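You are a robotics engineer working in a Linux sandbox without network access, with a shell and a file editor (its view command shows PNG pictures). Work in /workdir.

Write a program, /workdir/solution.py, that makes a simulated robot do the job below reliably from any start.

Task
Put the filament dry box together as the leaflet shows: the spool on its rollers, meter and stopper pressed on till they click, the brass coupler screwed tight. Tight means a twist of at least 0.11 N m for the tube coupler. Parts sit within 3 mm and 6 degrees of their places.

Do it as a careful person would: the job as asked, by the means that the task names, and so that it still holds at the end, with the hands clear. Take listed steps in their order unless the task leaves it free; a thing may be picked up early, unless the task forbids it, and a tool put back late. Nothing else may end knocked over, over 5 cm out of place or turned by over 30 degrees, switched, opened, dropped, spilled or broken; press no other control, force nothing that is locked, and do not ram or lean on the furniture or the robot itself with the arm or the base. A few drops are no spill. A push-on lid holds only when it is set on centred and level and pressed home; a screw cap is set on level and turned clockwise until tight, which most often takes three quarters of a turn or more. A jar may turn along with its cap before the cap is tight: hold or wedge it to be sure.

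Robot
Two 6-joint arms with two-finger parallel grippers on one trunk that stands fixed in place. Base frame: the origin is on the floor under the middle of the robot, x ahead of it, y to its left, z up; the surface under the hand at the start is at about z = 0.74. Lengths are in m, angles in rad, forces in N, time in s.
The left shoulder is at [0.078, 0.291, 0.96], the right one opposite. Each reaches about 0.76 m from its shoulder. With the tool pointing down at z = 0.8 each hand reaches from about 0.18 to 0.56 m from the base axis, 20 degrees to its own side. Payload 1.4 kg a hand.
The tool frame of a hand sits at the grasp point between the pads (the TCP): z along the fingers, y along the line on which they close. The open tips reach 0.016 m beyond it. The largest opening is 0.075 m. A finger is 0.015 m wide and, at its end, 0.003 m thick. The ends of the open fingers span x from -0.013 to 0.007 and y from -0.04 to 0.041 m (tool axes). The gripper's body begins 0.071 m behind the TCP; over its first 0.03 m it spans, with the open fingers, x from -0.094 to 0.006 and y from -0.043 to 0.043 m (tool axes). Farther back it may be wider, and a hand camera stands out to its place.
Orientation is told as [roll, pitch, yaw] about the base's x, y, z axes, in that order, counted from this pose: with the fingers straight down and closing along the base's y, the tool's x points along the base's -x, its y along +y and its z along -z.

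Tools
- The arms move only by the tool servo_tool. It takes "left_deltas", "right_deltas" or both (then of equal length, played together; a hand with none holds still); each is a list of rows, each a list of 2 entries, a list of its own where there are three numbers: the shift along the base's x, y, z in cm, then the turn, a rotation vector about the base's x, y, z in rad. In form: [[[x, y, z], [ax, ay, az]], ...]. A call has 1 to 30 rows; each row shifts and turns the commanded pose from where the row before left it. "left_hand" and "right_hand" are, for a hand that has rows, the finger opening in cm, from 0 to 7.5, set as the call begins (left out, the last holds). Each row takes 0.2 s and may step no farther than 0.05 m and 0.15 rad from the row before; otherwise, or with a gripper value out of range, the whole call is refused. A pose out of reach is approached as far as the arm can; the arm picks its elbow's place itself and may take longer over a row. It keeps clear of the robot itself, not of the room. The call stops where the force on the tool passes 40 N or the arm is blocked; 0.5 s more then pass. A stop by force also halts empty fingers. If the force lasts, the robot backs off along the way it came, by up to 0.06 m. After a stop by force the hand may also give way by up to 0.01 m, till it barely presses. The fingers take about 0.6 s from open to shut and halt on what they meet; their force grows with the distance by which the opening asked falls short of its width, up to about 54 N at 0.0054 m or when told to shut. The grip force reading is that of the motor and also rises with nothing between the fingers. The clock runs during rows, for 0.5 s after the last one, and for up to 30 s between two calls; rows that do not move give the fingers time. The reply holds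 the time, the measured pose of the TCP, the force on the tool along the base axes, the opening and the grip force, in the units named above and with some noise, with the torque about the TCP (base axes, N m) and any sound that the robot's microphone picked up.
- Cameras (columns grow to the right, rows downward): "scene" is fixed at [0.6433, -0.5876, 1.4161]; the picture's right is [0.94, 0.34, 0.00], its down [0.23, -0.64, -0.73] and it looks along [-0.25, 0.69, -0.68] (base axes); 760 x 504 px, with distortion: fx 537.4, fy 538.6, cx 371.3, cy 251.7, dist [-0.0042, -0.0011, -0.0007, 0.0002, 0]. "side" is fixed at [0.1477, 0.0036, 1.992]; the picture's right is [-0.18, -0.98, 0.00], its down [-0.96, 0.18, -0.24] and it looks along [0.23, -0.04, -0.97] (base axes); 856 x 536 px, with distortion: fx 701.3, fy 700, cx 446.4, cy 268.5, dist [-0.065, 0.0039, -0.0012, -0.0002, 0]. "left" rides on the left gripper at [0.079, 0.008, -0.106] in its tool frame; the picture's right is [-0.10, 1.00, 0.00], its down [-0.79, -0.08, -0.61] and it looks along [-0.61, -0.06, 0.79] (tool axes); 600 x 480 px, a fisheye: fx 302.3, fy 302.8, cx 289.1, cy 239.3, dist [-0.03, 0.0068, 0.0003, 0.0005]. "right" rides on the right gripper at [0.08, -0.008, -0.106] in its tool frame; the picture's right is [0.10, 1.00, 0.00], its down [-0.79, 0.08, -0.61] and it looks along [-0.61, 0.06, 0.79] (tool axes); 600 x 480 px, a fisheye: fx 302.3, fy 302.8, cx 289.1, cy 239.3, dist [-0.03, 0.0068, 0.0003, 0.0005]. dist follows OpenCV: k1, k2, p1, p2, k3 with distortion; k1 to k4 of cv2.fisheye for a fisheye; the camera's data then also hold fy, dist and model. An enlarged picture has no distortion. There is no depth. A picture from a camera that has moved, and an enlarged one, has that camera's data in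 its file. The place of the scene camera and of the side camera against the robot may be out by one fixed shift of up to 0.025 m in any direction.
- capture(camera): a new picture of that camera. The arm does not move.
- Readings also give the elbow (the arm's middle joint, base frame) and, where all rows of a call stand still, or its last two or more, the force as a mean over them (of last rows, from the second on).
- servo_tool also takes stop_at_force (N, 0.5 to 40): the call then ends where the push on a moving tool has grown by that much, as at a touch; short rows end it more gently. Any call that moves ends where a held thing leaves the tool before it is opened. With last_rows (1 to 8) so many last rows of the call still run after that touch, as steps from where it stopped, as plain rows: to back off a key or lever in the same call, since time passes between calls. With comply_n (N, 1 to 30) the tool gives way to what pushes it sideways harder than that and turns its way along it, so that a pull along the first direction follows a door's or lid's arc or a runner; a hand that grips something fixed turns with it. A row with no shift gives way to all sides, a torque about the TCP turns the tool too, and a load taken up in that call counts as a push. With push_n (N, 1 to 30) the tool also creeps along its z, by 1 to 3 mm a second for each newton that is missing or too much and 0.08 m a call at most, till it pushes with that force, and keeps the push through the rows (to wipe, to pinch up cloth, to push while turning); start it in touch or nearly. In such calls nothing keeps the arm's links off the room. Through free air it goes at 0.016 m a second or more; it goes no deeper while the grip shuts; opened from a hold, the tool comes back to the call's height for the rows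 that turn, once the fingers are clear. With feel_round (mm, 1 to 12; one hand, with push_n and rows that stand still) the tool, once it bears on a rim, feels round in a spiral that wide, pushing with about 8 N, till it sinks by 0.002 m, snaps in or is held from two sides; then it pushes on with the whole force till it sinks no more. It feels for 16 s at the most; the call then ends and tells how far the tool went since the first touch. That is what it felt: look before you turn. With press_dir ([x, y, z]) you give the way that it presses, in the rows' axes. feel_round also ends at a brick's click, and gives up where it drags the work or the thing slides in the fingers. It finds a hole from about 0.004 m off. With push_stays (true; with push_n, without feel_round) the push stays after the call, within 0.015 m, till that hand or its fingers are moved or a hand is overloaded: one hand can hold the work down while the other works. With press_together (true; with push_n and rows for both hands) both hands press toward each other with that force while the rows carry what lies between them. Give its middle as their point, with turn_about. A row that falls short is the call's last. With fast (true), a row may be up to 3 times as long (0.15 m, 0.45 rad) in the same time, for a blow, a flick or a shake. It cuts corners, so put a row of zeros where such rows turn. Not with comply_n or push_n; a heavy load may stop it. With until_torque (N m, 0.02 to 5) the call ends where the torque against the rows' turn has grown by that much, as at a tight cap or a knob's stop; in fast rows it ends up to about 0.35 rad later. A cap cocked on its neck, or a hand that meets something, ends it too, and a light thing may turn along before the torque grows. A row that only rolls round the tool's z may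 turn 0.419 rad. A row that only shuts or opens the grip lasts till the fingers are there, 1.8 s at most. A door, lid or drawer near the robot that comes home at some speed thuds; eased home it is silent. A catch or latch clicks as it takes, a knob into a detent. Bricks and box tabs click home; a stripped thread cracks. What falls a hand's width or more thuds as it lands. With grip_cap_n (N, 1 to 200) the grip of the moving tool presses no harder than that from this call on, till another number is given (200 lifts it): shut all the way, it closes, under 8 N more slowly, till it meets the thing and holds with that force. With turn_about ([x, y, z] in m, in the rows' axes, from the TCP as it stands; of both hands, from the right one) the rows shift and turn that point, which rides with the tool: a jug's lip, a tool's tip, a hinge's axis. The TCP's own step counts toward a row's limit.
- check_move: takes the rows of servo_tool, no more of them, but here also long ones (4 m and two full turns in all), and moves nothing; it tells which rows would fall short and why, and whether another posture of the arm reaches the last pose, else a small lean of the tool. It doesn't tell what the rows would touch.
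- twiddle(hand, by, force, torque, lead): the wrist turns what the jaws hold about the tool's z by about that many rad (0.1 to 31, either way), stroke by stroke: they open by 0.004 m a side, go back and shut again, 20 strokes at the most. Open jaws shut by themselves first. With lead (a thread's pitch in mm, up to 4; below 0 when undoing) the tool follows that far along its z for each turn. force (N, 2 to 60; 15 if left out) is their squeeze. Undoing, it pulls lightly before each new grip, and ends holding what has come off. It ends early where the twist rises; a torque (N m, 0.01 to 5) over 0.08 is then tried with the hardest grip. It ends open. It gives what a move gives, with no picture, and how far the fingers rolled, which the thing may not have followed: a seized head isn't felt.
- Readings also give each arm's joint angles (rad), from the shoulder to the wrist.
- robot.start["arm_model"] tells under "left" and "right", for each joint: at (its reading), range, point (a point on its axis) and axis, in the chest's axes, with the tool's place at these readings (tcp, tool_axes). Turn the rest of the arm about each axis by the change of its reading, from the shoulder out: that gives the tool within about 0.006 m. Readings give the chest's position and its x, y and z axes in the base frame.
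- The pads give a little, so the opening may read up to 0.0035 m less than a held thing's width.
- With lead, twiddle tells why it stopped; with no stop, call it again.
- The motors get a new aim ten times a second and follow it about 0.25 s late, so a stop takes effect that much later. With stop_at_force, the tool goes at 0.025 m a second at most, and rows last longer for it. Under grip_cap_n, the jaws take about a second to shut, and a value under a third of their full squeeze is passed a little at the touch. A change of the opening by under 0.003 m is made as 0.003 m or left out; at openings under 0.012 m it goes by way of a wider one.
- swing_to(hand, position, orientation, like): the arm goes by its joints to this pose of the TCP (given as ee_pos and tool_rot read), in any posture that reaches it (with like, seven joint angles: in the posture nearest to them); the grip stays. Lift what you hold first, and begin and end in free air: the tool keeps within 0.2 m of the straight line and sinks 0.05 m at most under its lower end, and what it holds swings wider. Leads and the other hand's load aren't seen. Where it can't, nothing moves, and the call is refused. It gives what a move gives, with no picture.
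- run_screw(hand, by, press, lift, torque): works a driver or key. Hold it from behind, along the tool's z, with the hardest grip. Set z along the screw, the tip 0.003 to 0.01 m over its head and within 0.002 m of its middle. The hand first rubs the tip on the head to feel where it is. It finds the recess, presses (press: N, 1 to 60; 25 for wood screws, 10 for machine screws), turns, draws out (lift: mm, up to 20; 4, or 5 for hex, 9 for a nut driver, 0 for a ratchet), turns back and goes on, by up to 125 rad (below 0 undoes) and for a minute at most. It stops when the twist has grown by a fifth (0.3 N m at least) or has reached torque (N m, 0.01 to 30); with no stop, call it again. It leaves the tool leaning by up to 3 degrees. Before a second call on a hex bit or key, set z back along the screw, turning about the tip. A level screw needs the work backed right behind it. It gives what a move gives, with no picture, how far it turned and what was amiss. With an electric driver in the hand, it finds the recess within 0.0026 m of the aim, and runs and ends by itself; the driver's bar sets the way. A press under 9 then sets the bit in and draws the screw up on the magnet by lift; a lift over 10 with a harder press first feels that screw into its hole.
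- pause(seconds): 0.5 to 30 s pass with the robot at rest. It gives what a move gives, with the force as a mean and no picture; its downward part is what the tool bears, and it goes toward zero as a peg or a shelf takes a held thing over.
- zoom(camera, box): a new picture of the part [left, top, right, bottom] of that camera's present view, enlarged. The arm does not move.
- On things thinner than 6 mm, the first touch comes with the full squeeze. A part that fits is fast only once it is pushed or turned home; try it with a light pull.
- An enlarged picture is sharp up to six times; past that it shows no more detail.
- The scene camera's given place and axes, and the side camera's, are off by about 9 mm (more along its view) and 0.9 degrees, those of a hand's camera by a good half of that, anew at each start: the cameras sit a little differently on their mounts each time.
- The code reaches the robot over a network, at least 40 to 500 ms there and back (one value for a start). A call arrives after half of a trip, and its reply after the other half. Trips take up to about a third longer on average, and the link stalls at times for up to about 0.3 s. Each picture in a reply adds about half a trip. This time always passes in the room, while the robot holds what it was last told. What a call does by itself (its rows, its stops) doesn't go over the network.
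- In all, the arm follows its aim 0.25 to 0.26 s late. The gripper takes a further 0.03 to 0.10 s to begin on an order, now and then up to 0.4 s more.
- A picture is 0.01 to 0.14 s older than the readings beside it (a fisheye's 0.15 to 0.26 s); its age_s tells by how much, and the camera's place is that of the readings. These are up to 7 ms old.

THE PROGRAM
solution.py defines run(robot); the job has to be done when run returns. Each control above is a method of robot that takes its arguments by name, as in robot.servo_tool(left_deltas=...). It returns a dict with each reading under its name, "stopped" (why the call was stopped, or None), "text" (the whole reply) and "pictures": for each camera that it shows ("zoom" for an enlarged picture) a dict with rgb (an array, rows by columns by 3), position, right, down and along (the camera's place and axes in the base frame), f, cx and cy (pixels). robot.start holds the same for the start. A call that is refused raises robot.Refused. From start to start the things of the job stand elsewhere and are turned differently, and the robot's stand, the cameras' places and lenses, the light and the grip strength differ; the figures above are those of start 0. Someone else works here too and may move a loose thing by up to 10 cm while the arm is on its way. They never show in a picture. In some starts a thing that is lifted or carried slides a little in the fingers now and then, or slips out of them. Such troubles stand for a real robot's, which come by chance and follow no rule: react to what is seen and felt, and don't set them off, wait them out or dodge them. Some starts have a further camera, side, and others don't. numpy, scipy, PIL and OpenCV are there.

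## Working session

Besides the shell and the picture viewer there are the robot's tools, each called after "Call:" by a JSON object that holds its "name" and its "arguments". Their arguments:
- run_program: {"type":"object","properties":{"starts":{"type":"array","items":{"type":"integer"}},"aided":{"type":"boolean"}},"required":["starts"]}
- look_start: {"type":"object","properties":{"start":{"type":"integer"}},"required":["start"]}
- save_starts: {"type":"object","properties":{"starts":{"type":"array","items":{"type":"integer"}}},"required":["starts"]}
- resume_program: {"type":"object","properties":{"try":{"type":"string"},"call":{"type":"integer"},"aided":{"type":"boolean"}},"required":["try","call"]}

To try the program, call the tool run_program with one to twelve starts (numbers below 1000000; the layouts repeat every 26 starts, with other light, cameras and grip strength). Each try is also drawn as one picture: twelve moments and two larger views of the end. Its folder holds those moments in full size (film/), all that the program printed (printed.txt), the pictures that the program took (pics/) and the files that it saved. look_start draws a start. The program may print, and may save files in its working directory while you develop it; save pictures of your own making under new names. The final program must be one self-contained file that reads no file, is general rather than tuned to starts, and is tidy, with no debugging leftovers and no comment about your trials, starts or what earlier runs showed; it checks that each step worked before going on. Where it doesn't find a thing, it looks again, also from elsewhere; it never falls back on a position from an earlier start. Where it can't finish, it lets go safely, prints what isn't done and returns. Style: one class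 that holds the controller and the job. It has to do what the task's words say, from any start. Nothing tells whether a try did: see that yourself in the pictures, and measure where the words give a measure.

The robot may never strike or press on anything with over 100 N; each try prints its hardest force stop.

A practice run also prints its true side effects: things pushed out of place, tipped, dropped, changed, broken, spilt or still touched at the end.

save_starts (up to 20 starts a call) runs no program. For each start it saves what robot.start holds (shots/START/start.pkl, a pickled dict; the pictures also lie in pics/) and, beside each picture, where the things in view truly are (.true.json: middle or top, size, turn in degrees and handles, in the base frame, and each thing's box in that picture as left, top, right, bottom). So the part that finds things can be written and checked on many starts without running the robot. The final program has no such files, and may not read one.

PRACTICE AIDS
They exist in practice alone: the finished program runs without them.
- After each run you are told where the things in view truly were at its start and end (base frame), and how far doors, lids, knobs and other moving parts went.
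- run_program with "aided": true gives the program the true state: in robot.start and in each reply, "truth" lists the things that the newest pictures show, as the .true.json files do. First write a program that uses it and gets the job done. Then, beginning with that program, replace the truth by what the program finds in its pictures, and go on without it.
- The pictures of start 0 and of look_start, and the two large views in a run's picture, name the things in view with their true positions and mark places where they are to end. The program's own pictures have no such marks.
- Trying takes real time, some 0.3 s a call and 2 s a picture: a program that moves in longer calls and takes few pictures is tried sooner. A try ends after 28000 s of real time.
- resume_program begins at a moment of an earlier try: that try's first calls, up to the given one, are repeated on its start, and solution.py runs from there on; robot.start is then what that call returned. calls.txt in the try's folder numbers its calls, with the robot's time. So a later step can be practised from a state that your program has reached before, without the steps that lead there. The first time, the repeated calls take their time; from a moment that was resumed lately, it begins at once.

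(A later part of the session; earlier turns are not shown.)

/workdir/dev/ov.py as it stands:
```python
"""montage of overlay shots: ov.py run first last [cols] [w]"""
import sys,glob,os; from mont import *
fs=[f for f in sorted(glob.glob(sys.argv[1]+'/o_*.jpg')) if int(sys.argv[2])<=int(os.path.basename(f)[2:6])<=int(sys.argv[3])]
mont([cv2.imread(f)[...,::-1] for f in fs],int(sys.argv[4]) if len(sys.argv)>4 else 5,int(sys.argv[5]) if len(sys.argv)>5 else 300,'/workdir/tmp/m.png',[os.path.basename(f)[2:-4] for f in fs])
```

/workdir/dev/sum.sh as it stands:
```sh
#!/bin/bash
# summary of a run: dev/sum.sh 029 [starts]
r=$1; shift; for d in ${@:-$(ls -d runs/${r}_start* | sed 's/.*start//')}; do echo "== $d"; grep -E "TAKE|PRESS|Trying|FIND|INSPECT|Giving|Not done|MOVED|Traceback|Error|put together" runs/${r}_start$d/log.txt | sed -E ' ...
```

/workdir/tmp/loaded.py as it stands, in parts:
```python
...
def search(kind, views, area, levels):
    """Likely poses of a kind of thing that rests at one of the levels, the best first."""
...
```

```bash
cd /workdir; python3 - <<'E'
import re,glob,numpy as np
for f in sorted(glob.glob('runs/02[5-9]*/log.txt')):
    v=[]
    for l in open(f):
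        m=re.search(r'stroke 0.08 False.* T \[(.*?)\]',l)
        if m: v.append(float(m.group(1).split()[2]))
    if v: print(f,len(v),np.percentile(v,[0,10,50,90,100]))
E
dev/sum.sh 029 19 20 24
```

```text
runs/025_start12/log.txt 5 [50. 58. 70. 90. 90.]
runs/026_start10/log.txt 7 [-40.   8.  70.  94. 100.]
runs/026_start6/log.txt 7 [ 30.  36.  60.  82. 100.]
runs/026_start7/log.txt 11 [ 20.  40.  80. 360. 430.]
runs/029_start15/log.txt 43 [ 20.  40.  60.  88. 100.]
runs/029_start17/log.txt 44 [ 30.  40.  60.  90. 120.]
runs/029_start18/log.txt 44 [ 30.  50.  75.  97. 140.]
== 19
39 rol1 R 0.00/2|!! the rol1 slipped out of the fingers.|50 FIND rol1 [ 289.9 -214.1  788.8]|58 rol1 R 0.08/3|!! the rol1 slipped out of the fingers.|71 FIND rol1 [ 359.1 -145.7  801.6]|79 rol1 R 0.04/2|109 rol2 R 0.53/11|139 car1 R 0.06/9|!! the car1 slipped out of the fingers.|153 FIND car1 [ 486.8 -121.4  803.8]|161 car1 R 0.07/2|!! the car1 slipped out of the fingers.|177 FIND car1 [ 480.8 -128.7  803.1]|185 car1 R 0.00/2|223 INSPECT ['car1']|226 car2 R 1.81/40|!! the base doesn't take the car2.|375 FIND base [393.9  -5.3 745.5]|383 car2 R 1.64/41|!! the base doesn't take the car2.|485 FIND base [395.5  -1.1 745.6]|493 car2 L 0.22/11|541 MOVED base to [390. -10. 760.]|548 MOVED base to [386.   3. 760.]|!! the L hand met something.|560 car2 L 0.20/5|!! the base doesn't take the car2.|663 FIND base [392.7  -4.2 746.3]|673 car2 L 0.22/11|!! the base doesn't take the car2.|!! the L arm doesn't reach there.|767 FIND base [391.1   4.1 746.4]|775 car2 L 0.21/10|!! the L arm was stopped (out of reach).|821 car2 L 0.21/10|862 INSP*|868 spool R 0.01/4|911 INSP*|919 hood L 0.99/30|964 INSPECT ['hood']|967 stopper L 3.09/14|!! the stopper can't be set down from this grasp.|!! the stopper slipped out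 of the fingers.|981 FIND stopper [364.9 180.4 785.2]|989 stopper L 0.24/9|!! the hood doesn't take the stopper.|1061 FIND hood [388.6   5.3 753.9]|1069 INSPECT ['hood']|1072 stopper L 0.24/7|!! the hood doesn't take the stopper.|1148 FIND hood [391.1   5.7 754.3]|1156 INSPECT ['hood']|115
== 20
40 rol1 R 0.87/11|79 rol2 R 0.14/7|113 car1 R 0.00/1|148 car2 R 2.29/8 to board|171 car2 R 0.24/20|211 INSP*|217 spool R 0.08/10|255 INSP*|260 hood R 2.10/49|306 stopper R 3.08/13|393 MOVED hood to [ 507. -104.  846.]|413 MOVED hood to [ 521. -110.  848.]|416 MOVED hood to [ 486. -109.  837.]|444 INSPECT ['stopper']|450 FIND hood [ 514.5 -113.3  767.2]|461 INSPECT ['hood']|469 stopper R 0.55/20|!! the stopper is not where it was.|473 FIND stopper [ 512.7 -157.6  914.2]|481 stopper R 0.26/7|!! the hood doesn't take the stopper.|554 FIND hood [ 476.5 -112.8  752.5]|562 INSPECT ['hood']|565 stopper R 0.22/8|588 MOVED hood to [ 493. -108.  837.]|594 MOVED base to [ 503. -101.  760.]|594 MOVED hood to [ 504. -101.  837.]|600 MOVED base to [ 508. -108.  760.]|600 MOVED hood to [ 509. -109.  837.]|606 MOVED base to [ 517. -114.  760.]|606 MOVED hood to [ 518. -115.  837.]|615 MOVED base to [ 532. -113.  760.]|615 MOVED hood to [ 533. -114.  837.]|615 MOVED meter to [ 616. -169.  751.]|623 MOVED hood to [ 526. -115.  841.]|624 MOVED hood to [ 533. -114.  837.]|!! the R hand met something.|6x !! the stopper can't be set down from this grasp.|Giving up: the stopper could not be fitted.|Not done: stopper, meter, coupler.
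== 24
42 meter R 1.15/29 to board|61 rol1 R 0.77/30|95 rol2 R 0.45/14|160 car1 R 0.06/10|195 car2 R 0.85/20|229 INSP*|235 spool R 0.26/4|268 INSP*|273 hood R 1.68/50|321 INSPECT ['hood']|329 stopper R 0.68/29|!! the hood doesn't take the stopper.|426 FIND hood [487.9 -89.6 752.4]|435 INSPECT ['hood']|438 stopper R 0.75/29|469 PRESS stopper R 7.46/25|483 meter R 0.41/19|514 PRESS meter R 5.41/15|527 coupler R 0.59/11|!! the R arm doesn't reach there.|584 MOVED hood to [ 486. -148.  860.]|!! the coupler slipped out of the fingers.|585 FIND coupler [ 421.  -128.5  988.2]|592 MOVED base to [ 500. -101.  760.]|592 MOVED hood to [ 514. -149.  860.]|592 MOVED coupler to [ 486. -105.  952.]|594 MOVED hood to [ 488. -155.  864.]|594 MOVED coupler to [ 446. -111.  950.]|603 MOVED base to [481. -98. 760.]|603 MOVED hood to [614. -84. 790.]|603 MOVED coupler to [682.  -3. 799.]|603 MOVED leaflet to [ 781. -112.  873.]|!! the coupler was not found.|628 FIND coupler [ 421.  -128.5  988.2]|!! the coupler was not found.|672 FIND coupler [ 421.  -128.5  988.2]|!! the coupler was not found.|720 FIND coupler [ 421.  -128.5  988.2]|!! the coupler was not found.|764 FIND coupler [ 421.  -128.5  988.2]|!! the coupler was not found.|808 FIND coupler [ 421.  -128.5  988.2]|!! the coupler was not found.|852 FIND coupler [ 421.  -128.5  988.2]|!! the coupler was not found.|896 FIND coupler [ 421.  -128.5  988.2]|!! the coupler was not found.|Giving up: the coupler could not be fitted.|Not done: coupler.
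```

```bash
cd /workdir; awk -F'[][ ]' '$2>=226 && $2<=300' runs/029_start19/log.txt | cut -c1-200
```

```text
[226 425s]   refit base sup 0.53 seen 0.16 moved [-0.3 -0.6 -0.8 -0.6 -1.3 -0.2]
[226 425s]   refit cartridge 1 sup 0.32 seen 0.48 moved [  0.5   0.7  -2.3  -2.8 -14.2   0.6]
[226 425s]   judge cartridge 1 seated [1.  4.5] 0.4deg False 0.00 [([-36.2, 127.6, 29.5], 175.0, 0), ([77.6, 1.3, 37.5], 180.0, 0)]
[226 425s] PLACED cartridge 1 [([-36.2, 127.6, 29.5], 175.0, 0), ([77.6, 1.3, 37.5], 180.0, 0)]
[226 425s] TAKE cartridge 2 right cost 1.81 width 50 tilt 40 to base
[228 438s]   refit cartridge 2 sup 0.44 seen 0.64 moved [-0.4  0.3  0.5 14.8 17.   1.1]
[230 442s]   settle [2.7 0.6 2.4] -> [-0.4 -0.8  0.3  4.8  4.1  0.4] 1 steps
[232 444s]   refit cartridge 2 sup 0.36 seen 0.64 moved [ 0.   0.7 -0.3  3.2  3.5  7.7]
[234 447s]   settle [-1.6  2.5 -0.6] -> [-1.1  0.1 -0.5 12.6 11.5  9. ] 2 steps
[237 451s]   hold open 49.5 sup 0.36 seen 0.61 moved [-0.6  0.1  0.  -7.5 68.3 -3.9]
[239 457s]   hold open 49.5 sup 0.26 seen 0.61 moved [ -0.3   0.   -1.2   2.7 143.4  -0.7]
[240 457s]   refit base sup 0.55 seen 0.14 moved [-1.9  1.4 -0.4 -5.7 12.8  0.2]
[242 461s]   hold open 49.5 sup 0.29 seen 0.67 moved [ 0.5  0.4 -1.9 -0.4 38.8  1.8]
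[243 461s]   refit base sup 0.55 seen 0.09 moved [ 0.5 -0.6 -0.3 -1.8  3.8  2.2]
[246 466s]   settle [ 4.2  6.1 -0.2] -> [ 0.1 -0.1 -1.  13.4 22.9 -6.6] 3 steps
[247 466s]   hold open 49.5 sup 0.28 seen 0.58 moved [ 0.1  0.1 -0.4  0.1 -9.9 -0. ]
[248 466s]   refit base sup 0.59 seen 0.11 moved [-0.2  0.1  1.  -0.3  2.4 -2.7]
[248 466s]   settle [-0.1 -0.1 -0. ] -> [-0.1 -0.1 -0.   3.5 22.9 -9.3] 0 steps
[249 469s]   dip: off [-0.3  0.7 16.5] rim 16.5
[251 471s]   lower: off [-0.4  0.8 15.6] F [ 0.2 -3.2  7.8] 2 steps
[252 471s]   hold open 49.5 sup 0.23 seen 0.53 moved [ 0.5  0.2  0.3  6.6 58.1  3.8]
[253 471s]   refit base sup 0.57 seen 0.09 moved [-0.6  0.5 -1.3 -0.3  0.4  2.9]
[253 471s]   entered False [ 0.3 16.4] 2.6deg [([-80.3, 0.4, 51.5], 180.0, 13), ([78.6, 1.0, 37.5], 180.0, 0)]
[255 475s]   hold open 49.5 sup 0.30 seen 0.67 moved [ -0.6   0.2  -0.   -0.2 -51.3  -0.3]
[256 475s]   refit base sup 0.57 seen 0.11 moved [ 1.1  0.7  1.1  2.1 -3.   0.6]
[261 482s]   settle [ 4.9  1.  -5.8] -> [ -1.3   1.1   0.5 -34.6  -9.   22.2] 5 steps
[262 482s]   hold open 49.5 sup 0.29 seen 0.57 moved [  0.2   0.1  -0.6  -0.6 -17.9  -0.4]
[263 482s]   refit base sup 0.55 seen 0.09 moved [-0.2 -0.4 -0.8 -1.   0.8  1.2]
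[268 490s]   settle [-1.2  1.1 -0.4] -> [  0.5   0.8  -0.9 -59.7 -11.1   9.8] 5 steps
[269 490s]   hold open 49.5 sup 0.26 seen 0.60 moved [  0.3   0.1  -0.8  -0.1 -24.7  -0.8]
[270 490s]   refit base sup 0.56 seen 0.09 moved [ 0.1  0.6 -0.4  1.1  0.6  2.7]
[275 497s]   settle [ 0.6  1.6 -1.3] -> [  0.6  -0.3  -0.3 -48.3   1.2  35.4] 5 steps
[276 497s]   hold open 49.5 sup 0.27 seen 0.62 moved [  0.4   0.3  -1.1  -6.7 -30.8  -1.5]
[277 497s]   refit base sup 0.57 seen 0.10 moved [0.2 0.3 1.4 2.  0.1 1.6]
[282 504s]   settle [0.6 0.1 1. ] -> [ -1.2   0.5   0.3 -43.   35.6  23.5] 5 steps
[283 504s]   hold open 49.5 sup 0.26 seen 0.62 moved [  0.2   0.   -0.5   0.6 -14.6   0.3]
[284 504s]   refit base sup 0.57 seen 0.10 moved [ 0.5  0.  -0.1 -0.4 -0.5 -2.4]
[289 512s]   settle [-0.4  0.7  0. ] -> [  0.1   1.1   0.8 -12.8  18.7  18.6] 5 steps
[290 512s]   hold open 49.5 sup 0.25 seen 0.61 moved [  0.2   0.   -0.4  -1.4 -10.   -0.6]
[291 512s]   refit base sup 0.61 seen 0.11 moved [-0.7 -0.3 -0.7 -2.   1.9  0.2]
[294 516s]   settle [-0.3  1.3 -0.2] -> [  0.4   0.2  -0.3 -12.7   6.4  14. ] 3 steps
[295 518s]   dip: off [ 0.3  0.3 19.6] rim 16.5
[297 521s]   lower: off [-0.9  4.3 19. ] F [ 0.5 -1.8  8.6] 2 steps
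[298 521s]   hold open 49.5 sup 0.26 seen 0.61 moved [  0.2   0.1  -0.4  -2.4 -10.6  -0.6]
[299 521s]   refit base sup 0.61 seen 0.12 moved [-0.8 -0.4 -0.7 -3.9  2.4 -0.5]
[299 521s]   entered False [ 4.1 20.2] 2.2deg [([-87.3, 1.2, 53.5], 181.0, 9), ([78.3, 0.0, 37.5], 180.0, 0)]
```

```bash
cd /workdir; python3 dev/ov.py runs/029_start19 226 253 4 400
```

```text
(no output)
```

View /workdir/tmp/m.png

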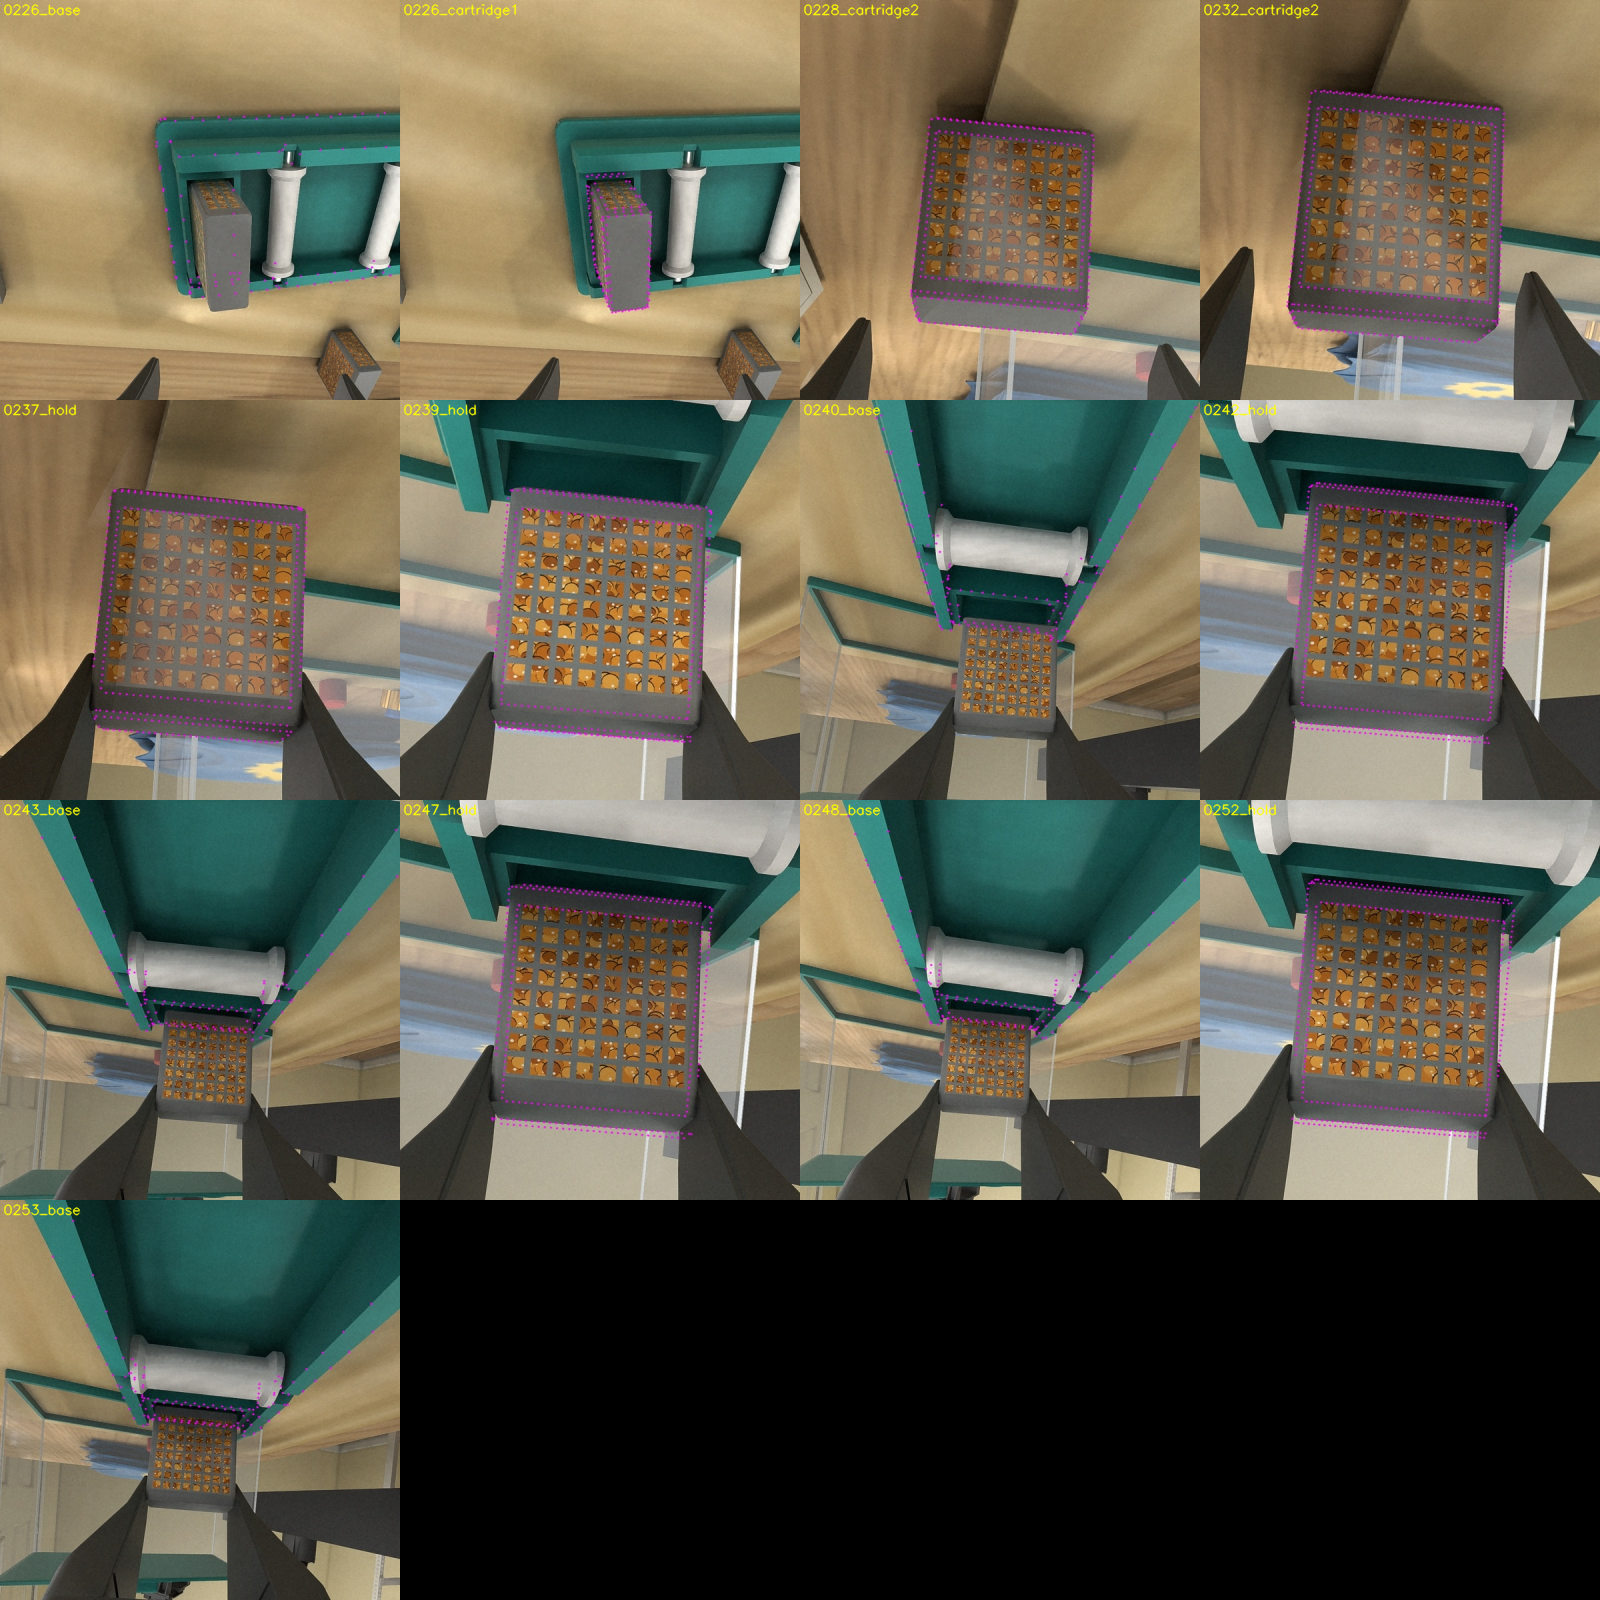

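```bash
cd /workdir; awk -F'[][ ]' '$2>=493 && $2<=548' runs/029_start19/log.txt | cut -c1-170; python3 dev/ov.py runs/029_start19 494 522 5 300
```

```text
[493 772s]   found [395.2  -3.  760.9] z-axis [0.01, -0.0, 1.0] [([0.39, -0.005, 0.76], 0)]
[493 772s] TAKE cartridge 2 left cost 0.22 width 50 tilt 11 to base
[498 800s]   refit cartridge 2 sup 0.37 seen 0.61 moved [ -1.2  -3.3   2.1 -38.8  -7.6  -3.2]
[501 804s]   settle [0.7 1.  6.2] -> [ -0.3  -1.3   0.6 -16.3 -10.4  -3.4] 2 steps
[503 806s]   refit cartridge 2 sup 0.36 seen 0.61 moved [  0.5   0.2   0.6 -13.3  -2.4   2. ]
[506 810s]   settle [ 5.5 -6.5 12.3] -> [  0.3   0.4  -1.4  -3.8  -3.7 -11.8] 3 steps
[509 815s]   hold open 49.8 sup 0.35 seen 0.57 moved [ 0.1 -0.1 -0.8 -3.4 -1.7  7.3]
[511 819s]   hold open 49.8 sup 0.45 seen 0.57 moved [ 0.  -0.1  0.   3.3  1.2  1.7]
[512 819s]   refit base sup 0.39 seen 0.11 moved [-0.5 -0.2  0.2 -0.7 -2.  -1.9]
[514 822s]   hold open 49.8 sup 0.47 seen 0.57 moved [-0.   0.  -0.   0.9 -0.1 -0.3]
[515 822s]   refit base sup 0.40 seen 0.08 moved [ 0.1  0.3  0.2 -0.5 -1.1  0.8]
[520 829s]   settle [-0.8  2.7 -2.6] -> [  0.7  -0.6   1.6 -26.3 -11.2 -28.4] 5 steps
[521 829s]   hold open 49.8 sup 0.39 seen 0.49 moved [ 0.   0.1 -0.  -3.3 -0.7 -1.1]
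[522 829s]   refit base sup 0.31 seen 0.06 moved [-0.2 -0.3  0.2  0.3 -0.1 -0.1]
[524 832s]   settle [ 0.3 -0.9  1.8] -> [ -0.2   0.    1.9 -17.4 -17.2  -0.1] 2 steps
[525 832s]   hold open 49.8 sup 0.40 seen 0.47 moved [-0.1 -0.   0.1  0.6 -1.2  0.7]
[526 832s]   refit base sup 0.32 seen 0.06 moved [ 0.3 -0.4  0.3  0.3 -0.4  1.2]
[531 839s]   settle [-0.1 -0.2  2.3] -> [-0.9  1.  -0.6 -3.  -8.7  3. ] 5 steps
[532 839s]   hold open 49.8 sup 0.41 seen 0.52 moved [ 0.1  0.  -0.1 -0.2  1.6 -0.4]
[533 839s]   refit base sup 0.35 seen 0.07 moved [ 0.3  0.1  0.2 -0.2 -1.  -1.9]
[534 842s]   settle [-0.4  1.  -0.5] -> [-0.4  0.7 -0.6 -4.9 -9.7  2.8] 1 steps
[535 842s]   hold open 49.8 sup 0.42 seen 0.51 moved [-0.  -0.   0.1  0.2 -0.   0.1]
[536 842s]   refit base sup 0.34 seen 0.06 moved [-0.1  0.1  0.  -0.3 -0.6 -1.3]
[536 842s]   settle [-0.4  0.9 -0.5] -> [ -0.4   0.9  -0.5  -5.1 -10.5   1.6] 0 steps
[537 845s]   dip: off [-4.3  5.3  2.4] rim 16.5
[538 847s]   lower: off [-4.2  4.1  1.8] F [ 4.2 -4.1  7.8] 1 steps
[539 847s]   hold open 49.5 sup 0.41 seen 0.23 moved [  1.5  -0.1   0.2  -2.5  49.5 -15.2]
[540 847s]   refit base sup 0.12 seen 0.01 moved [-1.7 -0.1 -0.1 -0.2 -0.4  1.8]
[540 847s]   entered False [7.2 2. ] 5.6deg [([-78.3, -1.4, 37.5], 181.0, 1), ([78.1, 0.4, 37.5], 179.0, 0)]
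[541 850s]   MOVED base to [390. -10. 760.] from [[388.0, -3.0, 760.0]]
[542 850s]   hold open 49.5 sup 0.45 seen 0.43 moved [  -3.    -0.2   -2.3   11.3 -174.1   10.1]
[543 850s]   refit base sup 0.27 seen 0.04 moved [-1.4 -0.3  0.1  0.4  0.3  3.6]
[548 856s]   MOVED base to [386.   3. 760.] from [[389.0, -7.0, 760.0]]
```

View /workdir/tmp/m.png

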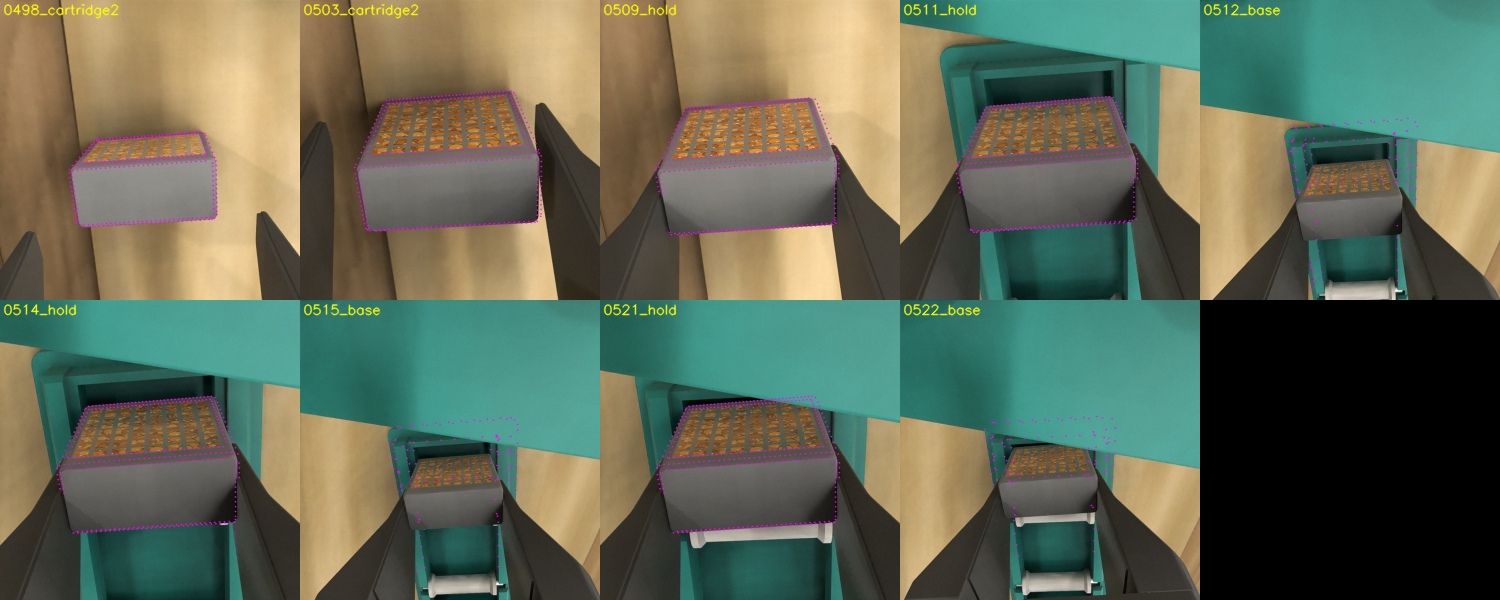

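```bash
cd /workdir; cat src/b_fit.py src/c_models.py
```

```text
# ---------------------------------------------------------------- colours

# Each paint as ranges of log(red / green), log(blue / green) and log(brightness / the wood's).
PAINTS = {
    "teal": ((-9, -0.30), (-0.35, 0.17), (-9, 9)),
    "red": ((0.6, 9), (-0.6, 0.4), (-9, 9)),
    "blue": ((-9, -0.04), (0.08, 9), (-9, 9)),
    "purple": ((0.12, 9), (0.05, 9), (-9, 9)),
    "brass": ((-9, 0.75), (-9, -0.48), (-9, 9)),
    "white": ((-0.05, 0.17), (-0.24, 0.1), (-1.7, 9)),
    "grey": ((-0.06, 0.2), (-0.3, 0.08), (-3, 0.25)),
    "granule": ((0.18, 0.6), (-0.8, -0.24), (-1.9, 0.1)),
    "black": ((-0.2, 0.42), (-0.6, 0.2), (-9, -0.8)),
    "display": ((-0.12, 0.09), (-0.33, -0.08), (-1.3, 9)),
    "card": ((0.18, 0.45), (-0.55, -0.2), (-1.7, 0.1)),
    "finger": ((-0.2, 0.2), (-0.33, 0.2), (-9, -0.35)),
    "paper": ((-0.05, 0.16), (-0.22, 0.1), (-0.6, 9)),
    "pale": ((0.08, 0.225), (-0.46, -0.22), (-0.5, 9)),
    "any": ((-9, 9), (-9, 9), (-9, 9)),
    "lit brass": ((-0.1, 0.75), (-9, -0.52), (-9, 9)),
    "lit white": ((-0.05, 0.15), (-0.13, 0.1), (0.03, 9)),
    "lit grey": ((-0.06, 0.15), (-0.125, 0.08), (-0.7, 0.2)),
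    "lit granule": ((0.18, 0.6), (-0.8, -0.24), (-1.3, 0.1)),
    "lit card": ((0.18, 0.45), (-0.55, -0.2), (-1.2, 0.1)),
    "lit display": ((-0.12, 0.08), (-0.3, -0.08), (-0.6, 9)),
}
PAINT_NAMES = list(PAINTS)
PAINT_RANGES = np.array(list(PAINTS.values()), np.float32)
WOOD_CHROMA = np.array([0.17, -0.31])


def wood_tone(rgb):
    """Log colour of the table's wood in a picture: the white balance and brightness reference."""
    tones = np.log(rgb[::4, ::4].reshape(-1, 3) + 4.0)
    red, blue = tones[:, 0] - tones[:, 1], tones[:, 2] - tones[:, 1]
    wood = tones[(red > 0.03) & (red < 0.36) & (blue < -0.14) & (blue > -0.55)]
    if len(wood) < 300:
        return None
    wood = wood[wood[:, 1] >= np.median(wood[:, 1])]
    green = np.median(wood[:, 1])
    red, blue = np.median(wood[:, [0, 2]] - wood[:, [1]], 0) - WOOD_CHROMA
    return np.array([green + red, green, green + blue], np.float32)


def likeness(tones, paint):
    """How well balanced log colours match a paint (an index into PAINTS), from 0 to 1."""
    features = np.stack([tones[..., 0] - tones[..., 1], tones[..., 2] - tones[..., 1], tones[..., 1]], -1)
    ranges = PAINT_RANGES[paint]
    inside = np.minimum(features - ranges[..., 0], ranges[..., 1] - features) / np.float32([0.06, 0.06, 0.3])
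    return np.clip(0.5 + inside, 0, 1).min(-1)


def blurred(view, sigma):
    sigma = 0.7 * 1.5 ** max(0, round(np.log(sigma / 0.7) / np.log(1.5)))
    if sigma not in view.cache:
        view.cache[sigma] = cv2.GaussianBlur(view.rgb.astype(np.float32), (0, 0), sigma)
    return view.cache[sigma]


# ---------------------------------------------------------------- shapes

def block(x, y, z):
    return np.array(list(itertools.product(x, y, z)), float)


def lathe(profile, centre=(0, 0), sides=36):
    """Corner points of a body of revolution about z, from (radius, height) pairs."""
    angles = np.arange(sides) * 2 * np.pi / sides
    return np.array([[centre[0] + r * np.cos(a), centre[1] + r * np.sin(a), z] for r, z in profile for a in angles])


def slab(half_x, half_y, corner, heights):
    """Corner points of a plate with rounded corners."""
    angles = np.linspace(0, np.pi / 2, 6)
    return np.array([[sx * (half_x - corner * (1 - np.cos(a))), sy * (half_y - corner * (1 - np.sin(a))), z]
                     for sx in (-1, 1) for sy in (-1, 1) for a in angles for z in heights])


def shape(*solids):
    """A union of convex solids, each given as (paint, corner points in mm), with its edges."""
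    corners, ends, sides, planes, paints = [], [], [], [], []
    for paint, points in solids:
        hull = ConvexHull(points * MM)
        _, first, face = np.unique(np.round(hull.equations, 6) + 0.0, axis=0, return_index=True, return_inverse=True)
        face = face.ravel()
        for i, k in itertools.product(range(len(face)), range(3)):
            j = hull.neighbors[i, k]
            if face[i] < face[j]:
                ends.append(np.delete(hull.simplices[i], k) + sum(map(len, corners)))
                sides.append(hull.equations[[i, j], :3])
        corners.append(points * MM)
        planes.append(hull.equations[first])
        paints.append(PAINT_NAMES.index(paint))
    corners, sides = np.concatenate(corners), np.array(sides)
    low, high = corners.min(0), corners.max(0)
    return Record(corners=corners, ends=np.array(ends), sides=sides, planes=planes, paints=paints, low=low, high=high,
                  sharp=(sides[:, 0] * sides[:, 1]).sum(1) < np.cos(24 * DEG), centre=(low + high) / 2)


def cast(model, origin, directions):
    """Distance, paint and normal of what rays meet first on a shape (inf and -1 for a miss)."""
    count = len(directions)
    nearest, paints, normals = np.full(count, np.inf), np.full(count, -1), np.zeros((count, 3))
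    for planes, paint in zip(model.planes, model.paints):
        slope = directions @ planes[:, :3].T
        slope[np.abs(slope) < 1e-9] = 1e-9
        reach = -(planes[:, :3] @ origin + planes[:, 3]) / slope
        entries = np.where(slope < 0, reach, -np.inf)
        face = entries.argmax(1)
        entry = entries[np.arange(count), face]
        hit = (entry > 0) & (entry < np.minimum(np.where(slope > 0, reach, np.inf).min(1), nearest))
        nearest[hit], paints[hit], normals[hit] = entry[hit], paint, planes[face[hit], :3]
    return nearest, paints, normals


def first_hits(eye, rays, others):
    """Distance along each ray to the nearest of the (shape, pose) pairs."""
    depths = np.full(len(rays), np.inf)
    for model, frame in others:
        middle, radius = carry(frame, model.centre) - eye, length(model.high - model.low) / 2
        near = np.flatnonzero(rays @ middle > np.sqrt(max(middle @ middle - radius ** 2, 0)) - (length(middle) < radius))
        if len(near):
            depths[near] = np.minimum(depths[near], cast(model, carry(inverse(frame), eye), rays[near] @ frame[:3, :3])[0])
    return depths


def hidden(eye, points, others):
    """Which points lie behind, or just in front of, one of the (shape, pose) pairs."""
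    return first_hits(eye, unit(points - eye), others) < length(points - eye) + MM


def in_picture(view, points, border=3):
    local = carry(inverse(view.pose), points)
    pixels = project(view.lens, local)
    height, width = view.rgb.shape[:2]
    inside = (local[:, 2] > 0.02) & (pixels > border).all(1) & (pixels < [width - border, height - border]).all(1)
    if view.lens.get("model") == "fisheye":
        inside &= unit(local)[:, 2] > np.cos(60 * DEG)
    return inside


def visible_edges(model, frame, view, grain, count, others=()):
    """Points along the edges of a shape that a view should show, with the paints on their two sides."""
    eye = carry(inverse(frame), view.pose[:3, 3])
    start, end = model.corners[model.ends[:, 0]], model.corners[model.ends[:, 1]]
    facing = ((eye - start)[:, None] * model.sides).sum(2) > 0
    chosen = np.flatnonzero((facing[:, 0] != facing[:, 1]) | (facing[:, 0] & model.sharp))
    spans = length(np.cross(end - start, unit(start - eye)))[chosen]
    marks = (np.arange(count) + 0.5) / count * spans.sum()
    slot = np.searchsorted(np.cumsum(spans), marks)
    edge, share = chosen[slot], (1 - (np.cumsum(spans)[slot] - marks) / spans[slot])[:, None]
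    points = start[edge] * (1 - share) + end[edge] * share
    along = unit(end - start)[edge]
    across = unit(np.cross(along, points - eye))
    rays = unit(np.concatenate([points - grain * across, points + grain * across, points]) - eye)
    depth, paint, normal = (a.reshape(3, count, *a.shape[1:]) for a in cast(model, eye, rays))
    keep = (depth[2] > length(points - eye) - 0.4 * MM) & in_picture(view, carry(frame, points))
    keep &= (paint[0] != paint[1]) | ((paint[0] >= 0) & ((normal[0] * normal[1]).sum(1) < np.cos(30 * DEG)))
    for side in (-1, 1):
        rest = np.flatnonzero(keep)
        beside = carry(frame, points[rest] + side * (grain + MM) * across[rest])
        keep[rest] = ~hidden(view.pose[:3, 3], beside, [*view.blockers, *others])
    rise = (normal[1] - normal[0]) @ frame[2, :3]
    return Record(points=points[keep], along=along[keep], across=across[keep], paint=paint[:2, keep], rise=rise[keep],
                  edge=edge[keep], share=share[keep])


def match_edges(edges, frame, view, reach):
    """For each edge point, the offset across the edge (pixels) of the best matching edge in the picture."""
    to_lens = inverse(view.pose) @ frame
    pixels = project(view.lens, carry(to_lens, edges.points))
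    along = unit(project(view.lens, carry(to_lens, edges.points + 1e-4 * edges.along)) - pixels)
    sideways = (project(view.lens, carry(to_lens, edges.points + 1e-4 * edges.across)) - pixels) / 1e-4
    normal = unit(sideways - along * (sideways * along).sum(1, keepdims=True))
    scale = np.median((sideways * normal).sum(1))
    step = max(0.8, reach * scale / 10)
    taps = np.arange(-13, 14) * step
    grid = (pixels[:, None, None] + taps[None, :, None, None] * normal[:, None, None]
            + np.array([-1.5, 0, 1.5])[None, None, :, None] * step * along[:, None, None])
    grid = grid.reshape(len(pixels), -1, 2).astype(np.float32)
    strip = cv2.remap(blurred(view, 0.8 * step), grid, None, cv2.INTER_LINEAR, borderMode=cv2.BORDER_REPLICATE)
    strip = strip.reshape(len(pixels), len(taps), 3, 3).mean(2)
    tones = np.log(strip + 4) - view.tone
    slope = strip[:, 2:] - strip[:, :-2]
    steep = length(slope)
    contrast = steep[:, 2:-2] / (length(strip[:, 3:-3]) + 30)
    score = contrast ** 2 / (contrast ** 2 + 0.05 ** 2)
    score *= (steep[:, 2:-2] >= steep[:, 1:-3]) & (steep[:, 2:-2] > steep[:, 3:-1])
    flanks = (tones[:, 1:-5], tones[:, 5:-1])
    for side in (0, 1):
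        own, other = edges.paint[side][:, None], edges.paint[1 - side][:, None]
        score *= np.where(own >= 0, 0.1 + 0.9 * likeness(flanks[side], own), 1 - 0.7 * likeness(flanks[side], other))
    matt_crease = ((edges.paint[0] == edges.paint[1]) & (edges.paint[0] != PAINT_NAMES.index("brass")))[:, None]
    score *= np.where(matt_crease & (edges.rise[:, None] * np.sign(slope[:, 2:-2, 1]) < -0.25), 0.15, 1)
    best = (score * np.exp(-0.5 * (taps[3:-3] / max(reach * scale * 0.7, 2)) ** 2)).argmax(1)
    rows = np.arange(len(best))
    before, peak, after = (steep[rows, best + k] for k in (1, 2, 3))
    offset = taps[best + 3] + step * np.clip(0.5 * (before - after) / np.minimum(before - 2 * peak + after, -1e-6), -1, 1)
    return Record(pixels=pixels + offset[:, None] * normal, normal=normal, score=score[rows, best], scale=scale)


def edge_gaps(edges, matches, frame, view):
    """Distances (m, at the shape) between projected edge points and their matches."""
    pixels = project(view.lens, carry(inverse(view.pose) @ frame, edges.points))
    return ((matches.pixels - pixels) * matches.normal).sum(1) / matches.scale


def fit(model, start, views, spread, reaches=(8, 4, 2, 1, 1), count=500, prior=None, others=()):
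    """Pose of a shape that lays its edges on those in the views.

    spread is the uncertainty of the prior pose (start, unless given) as six standard deviations or as a covariance;
    reaches are the search widths in mm. The result's support is the share of the expected edges that was found.
    """
    prior = start if prior is None else prior
    spread = np.asarray(spread, float)
    stiffness = np.diag(spread ** -2) if spread.ndim == 1 else np.linalg.inv(spread)
    frame, found, normal = start, [], stiffness
    for reach in np.array(reaches) * MM:
        found, independent = [], 60 * min(1.0, MM / reach)
        for view in views:
            pixel = length(carry(frame, model.centre) - view.pose[:3, 3]) / view.lens["f"]
            edges = visible_edges(model, frame, view, max(1.3 * pixel, 0.12 * reach, 0.3 * MM), count, others)
            if len(edges.points) >= 8:
                found.append((edges, match_edges(edges, frame, view, reach), view, max(0.2 * reach, 0.5 * pixel)))
        for _ in range(4):
            normal, pull = stiffness.copy(), stiffness @ between(frame, prior)
            for edges, matches, view, sigma in found:
                gaps = edge_gaps(edges, matches, frame, view)
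                slopes = np.stack([gaps - edge_gaps(edges, matches, nudged(frame, 1e-5 * e), view) for e in np.eye(6)], 1) / 1e-5
                weight = matches.score / (1 + (gaps / (1.5 * sigma)) ** 2) / sigma ** 2 * independent / count
                normal += slopes.T @ (slopes * weight[:, None])
                pull += slopes.T @ (gaps * weight)
            frame = nudged(frame, np.linalg.solve(normal, pull))
    hits = [m.score * (np.abs(edge_gaps(e, m, frame, v)) < max(2 * sigma, 0.5 * MM)) for e, m, v, sigma in found]
    hits = np.concatenate(hits) if hits else np.zeros(0)
    return Record(pose=frame, support=hits.sum() / (len(hits) + 0.04 * count), seen=len(hits) / count,
                  covariance=np.linalg.inv(normal), found=found)


# ---------------------------------------------------------------- the kit and the gripper (mm)

def base_shape():
    solids = [("teal", slab(102, 48, 6, (0, 7)))]
    for s in (-1, 1):
        for x0, x1, c0, c1 in ((-95, -39.4, 2, 1.5), (-32.6, 32.6, 1.5, 1.5), (39.4, 95, 1.5, 2)):
            solids.append(("teal", np.r_[block((x0, x1), (s * 31, s * 40), (1, 25)),
                                         block((x0 + c0, x1 - c1), (s * 31, s * 38), (28.8,))]))
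        solids += [("teal", block((-95, 95), (s * 31, s * 40), (1, 19))),
                   ("teal", block((-95, 95), (s * 38, s * 40), (1, 24.9))),
                   ("teal", block((s * 62, s * 65.5), (-31, 31), (1, 23.7))),
                   ("teal", block((s * 90.5, s * 94), (-31, 31), (1, 23.7)))]
        solids += [("teal", block((e * 62, e * 94), (s * 26.5, s * 31), (1, 23.7))) for e in (-1, 1)]
    return shape(*solids)


def hood_shape():
    solids = [("teal", slab(99, 44, 4, (140.3, 143))),
              ("teal", np.r_[slab(21.8, 6.8, 2, (142, 165)), slab(20.3, 5.3, 1, (166.8,))]),
              ("white", lathe([(4.9, 143), (4.9, 150.2), (3.9, 151.2)], (46, -22), 20)),
              ("brass", lathe([(5, 143), (5, 150), (4, 151)], (76, 16), 20))]
    ring = lathe([(20.8, 142), (20.8, 149.3), (24.3, 142), (24.3, 149.3)], (-62, 0), 24).reshape(4, 24, 3)
    solids += [("teal", np.r_[ring[:, k - 1], ring[:, k]]) for k in range(24)]
    for s in (-1, 1):
        solids += [("teal", block((-98.6, 98.6), (s * 41.2, s * 44), (0, 6))),
                   ("teal", block((s * 96.3, s * 98.7), (-43.9, 43.9), (0, 6)))]
    return shape(*solids)


def both_ends(*solids):
    return [(paint, points * [1, 1, s]) for paint, points in solids for s in (-1, 1)]


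def basket_shape():
    rim = [slab(145 - inset, 115 - inset, 20 - inset, (0,)) for inset in (0, 4.5)]
    order = np.argsort(np.arctan2(rim[0][:, 1], rim[0][:, 0]))
    outer, inner = rim[0][order], rim[1][order]
    walls = [np.array([outer[k - 1], outer[k], inner[k - 1], inner[k]]) for k in range(len(order))]
    return shape(*[("paper", np.r_[wall, wall + Z * 60]) for wall in walls])


LEAFLET_SLANT = 30 * DEG
SHAPES = {
    "leaflet": shape(("paper", carry(spin(Y * LEAFLET_SLANT), block((0, 3), (-210, 210), (1, 297))))),
    "basket": basket_shape(),
    "board": shape(("pale", slab(285, 150, 8, (0, 6))), ("grey", block((147, 243), (-110, -42), (5, 8.5))),
                   *[("grey", np.r_[block((156, 244), (50, 110), (5, 9)), block(end, (50, 110), (21,))])
                     for end in ((156, 159), (241, 244))]),
    "base": base_shape(),
    "hood": hood_shape(),
    "roller": shape(("white", lathe([(8, -25), (8, 25)], sides=24)),
                    *both_ends(("white", lathe([(8, 24), (10.5, 26.5), (10.5, 29.6)], sides=24)),
                               ("any", lathe([(2.3, 27), (2.3, 36.5)], sides=16)))),
    "spool": shape(("purple", lathe([(53.7, -19.5), (53.7, 19.5)], sides=48)),
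                   *both_ends(("card", lathe([(60, 19.5), (60, 22)], sides=48)),
                              ("black", lathe([(16, 0), (16, 22.05)], sides=24)))),
    "cartridge": shape(("grey", np.r_[slab(11, 25, 2, (-27.8, 27.8)), slab(9.8, 23.8, 1, (-29, 29))]),
                       ("granule", block((-11.05, 11.05), (-22.5, 22.5), (-23.5, 23.5))),
                       ("granule", block((-8.3, 8.3), (-25.05, 25.05), (-23.5, 23.5)))),
    "meter": shape(("black", lathe([(20.5, -8), (20.5, 7), (19.5, 8)])),
                   ("display", block((-15, 15), (-8.6, 8.6), (0, 8.05)))),
    "stopper": shape(("red", lathe([(8.5, -7.7), (8.5, 6.2), (7, 7.7)])),
                     ("black", lathe([(5, -7.75), (5, 0)], sides=24))),
    "coupler": shape(("brass", lathe([(10.7, -9), (10.7, 3)])), ("blue", lathe([(6, 3), (6, 7.5)])),
                     ("blue", lathe([(7, 7), (7, 9)])), ("any", lathe([(2, 8), (2, 9.02)], sides=24))),
}
FINGER_SECTIONS = ((16, -4.1, 5.3, -0.3, 2), (14.5, -5.5, 6.5, -0.35, 2.5), (-13, -30, 6.8, 0.66, 7.5),
                   (-53.7, -66.1, 6.6, 3.25, 24.8))      # z, back x, front x, inner y, outer y
PALM = shape(("finger", block((-96, 9), (-70, 70), (-85, -50))), ("finger", lathe([(30, -200), (30, -80)], (-44, 0), 12)))


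@functools.lru_cache
def fingers_shape(opening):
    half = opening / 2 / MM
    solids = []
    for s in (-1, 1):
        cuts = [block((back, front), (s * (half + inner), s * (half + outer)), (z,))
                for z, back, front, inner, outer in FINGER_SECTIONS]
        solids += [("finger", np.concatenate(cuts[:3])), ("finger", np.concatenate(cuts[2:]))]
    return shape(*solids)
```

```bash
cd /workdir; cat tmp/r1.py; diff <(cat src/[a-y]*.py) runs/029_start19/loaded.py && echo same; nproc; free -g | head -2
```

```text
import sys,io,contextlib; sys.path.insert(0,'/workdir/dev')
from devjob import *
os.chdir('/workdir/tmp')
class X(Dev):
    def shot(s,*a): pass
    def log(s,*a):
        if 380<=s.robot.n<=398:
            arm=s.arms[0]; th=s.things['stopper']; h=s.things['hood']
            print(s.robot.n,str(a[0])[:14],a[1] if a[0]=='  refit' else '','rel',mm(th.pose[:3,3]-(h.pose@SEATS['stopper'][1][0])[:3,3]),'stop',mm(th.pose[:3,3]),'hood',mm(h.pose[:3,3]),'lag',mm(arm.command-arm.reading).round(),file=sys.stderr)
job=X(Tap(Replay('/workdir/runs/026_start5',399)))
with contextlib.redirect_stdout(io.StringIO()):
    try: job.run()
    except Done as e: print(e,file=sys.stderr)
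same
2
               total        used        free      shared  buff/cache   available
Mem:               3           0           3           0           0           3
```

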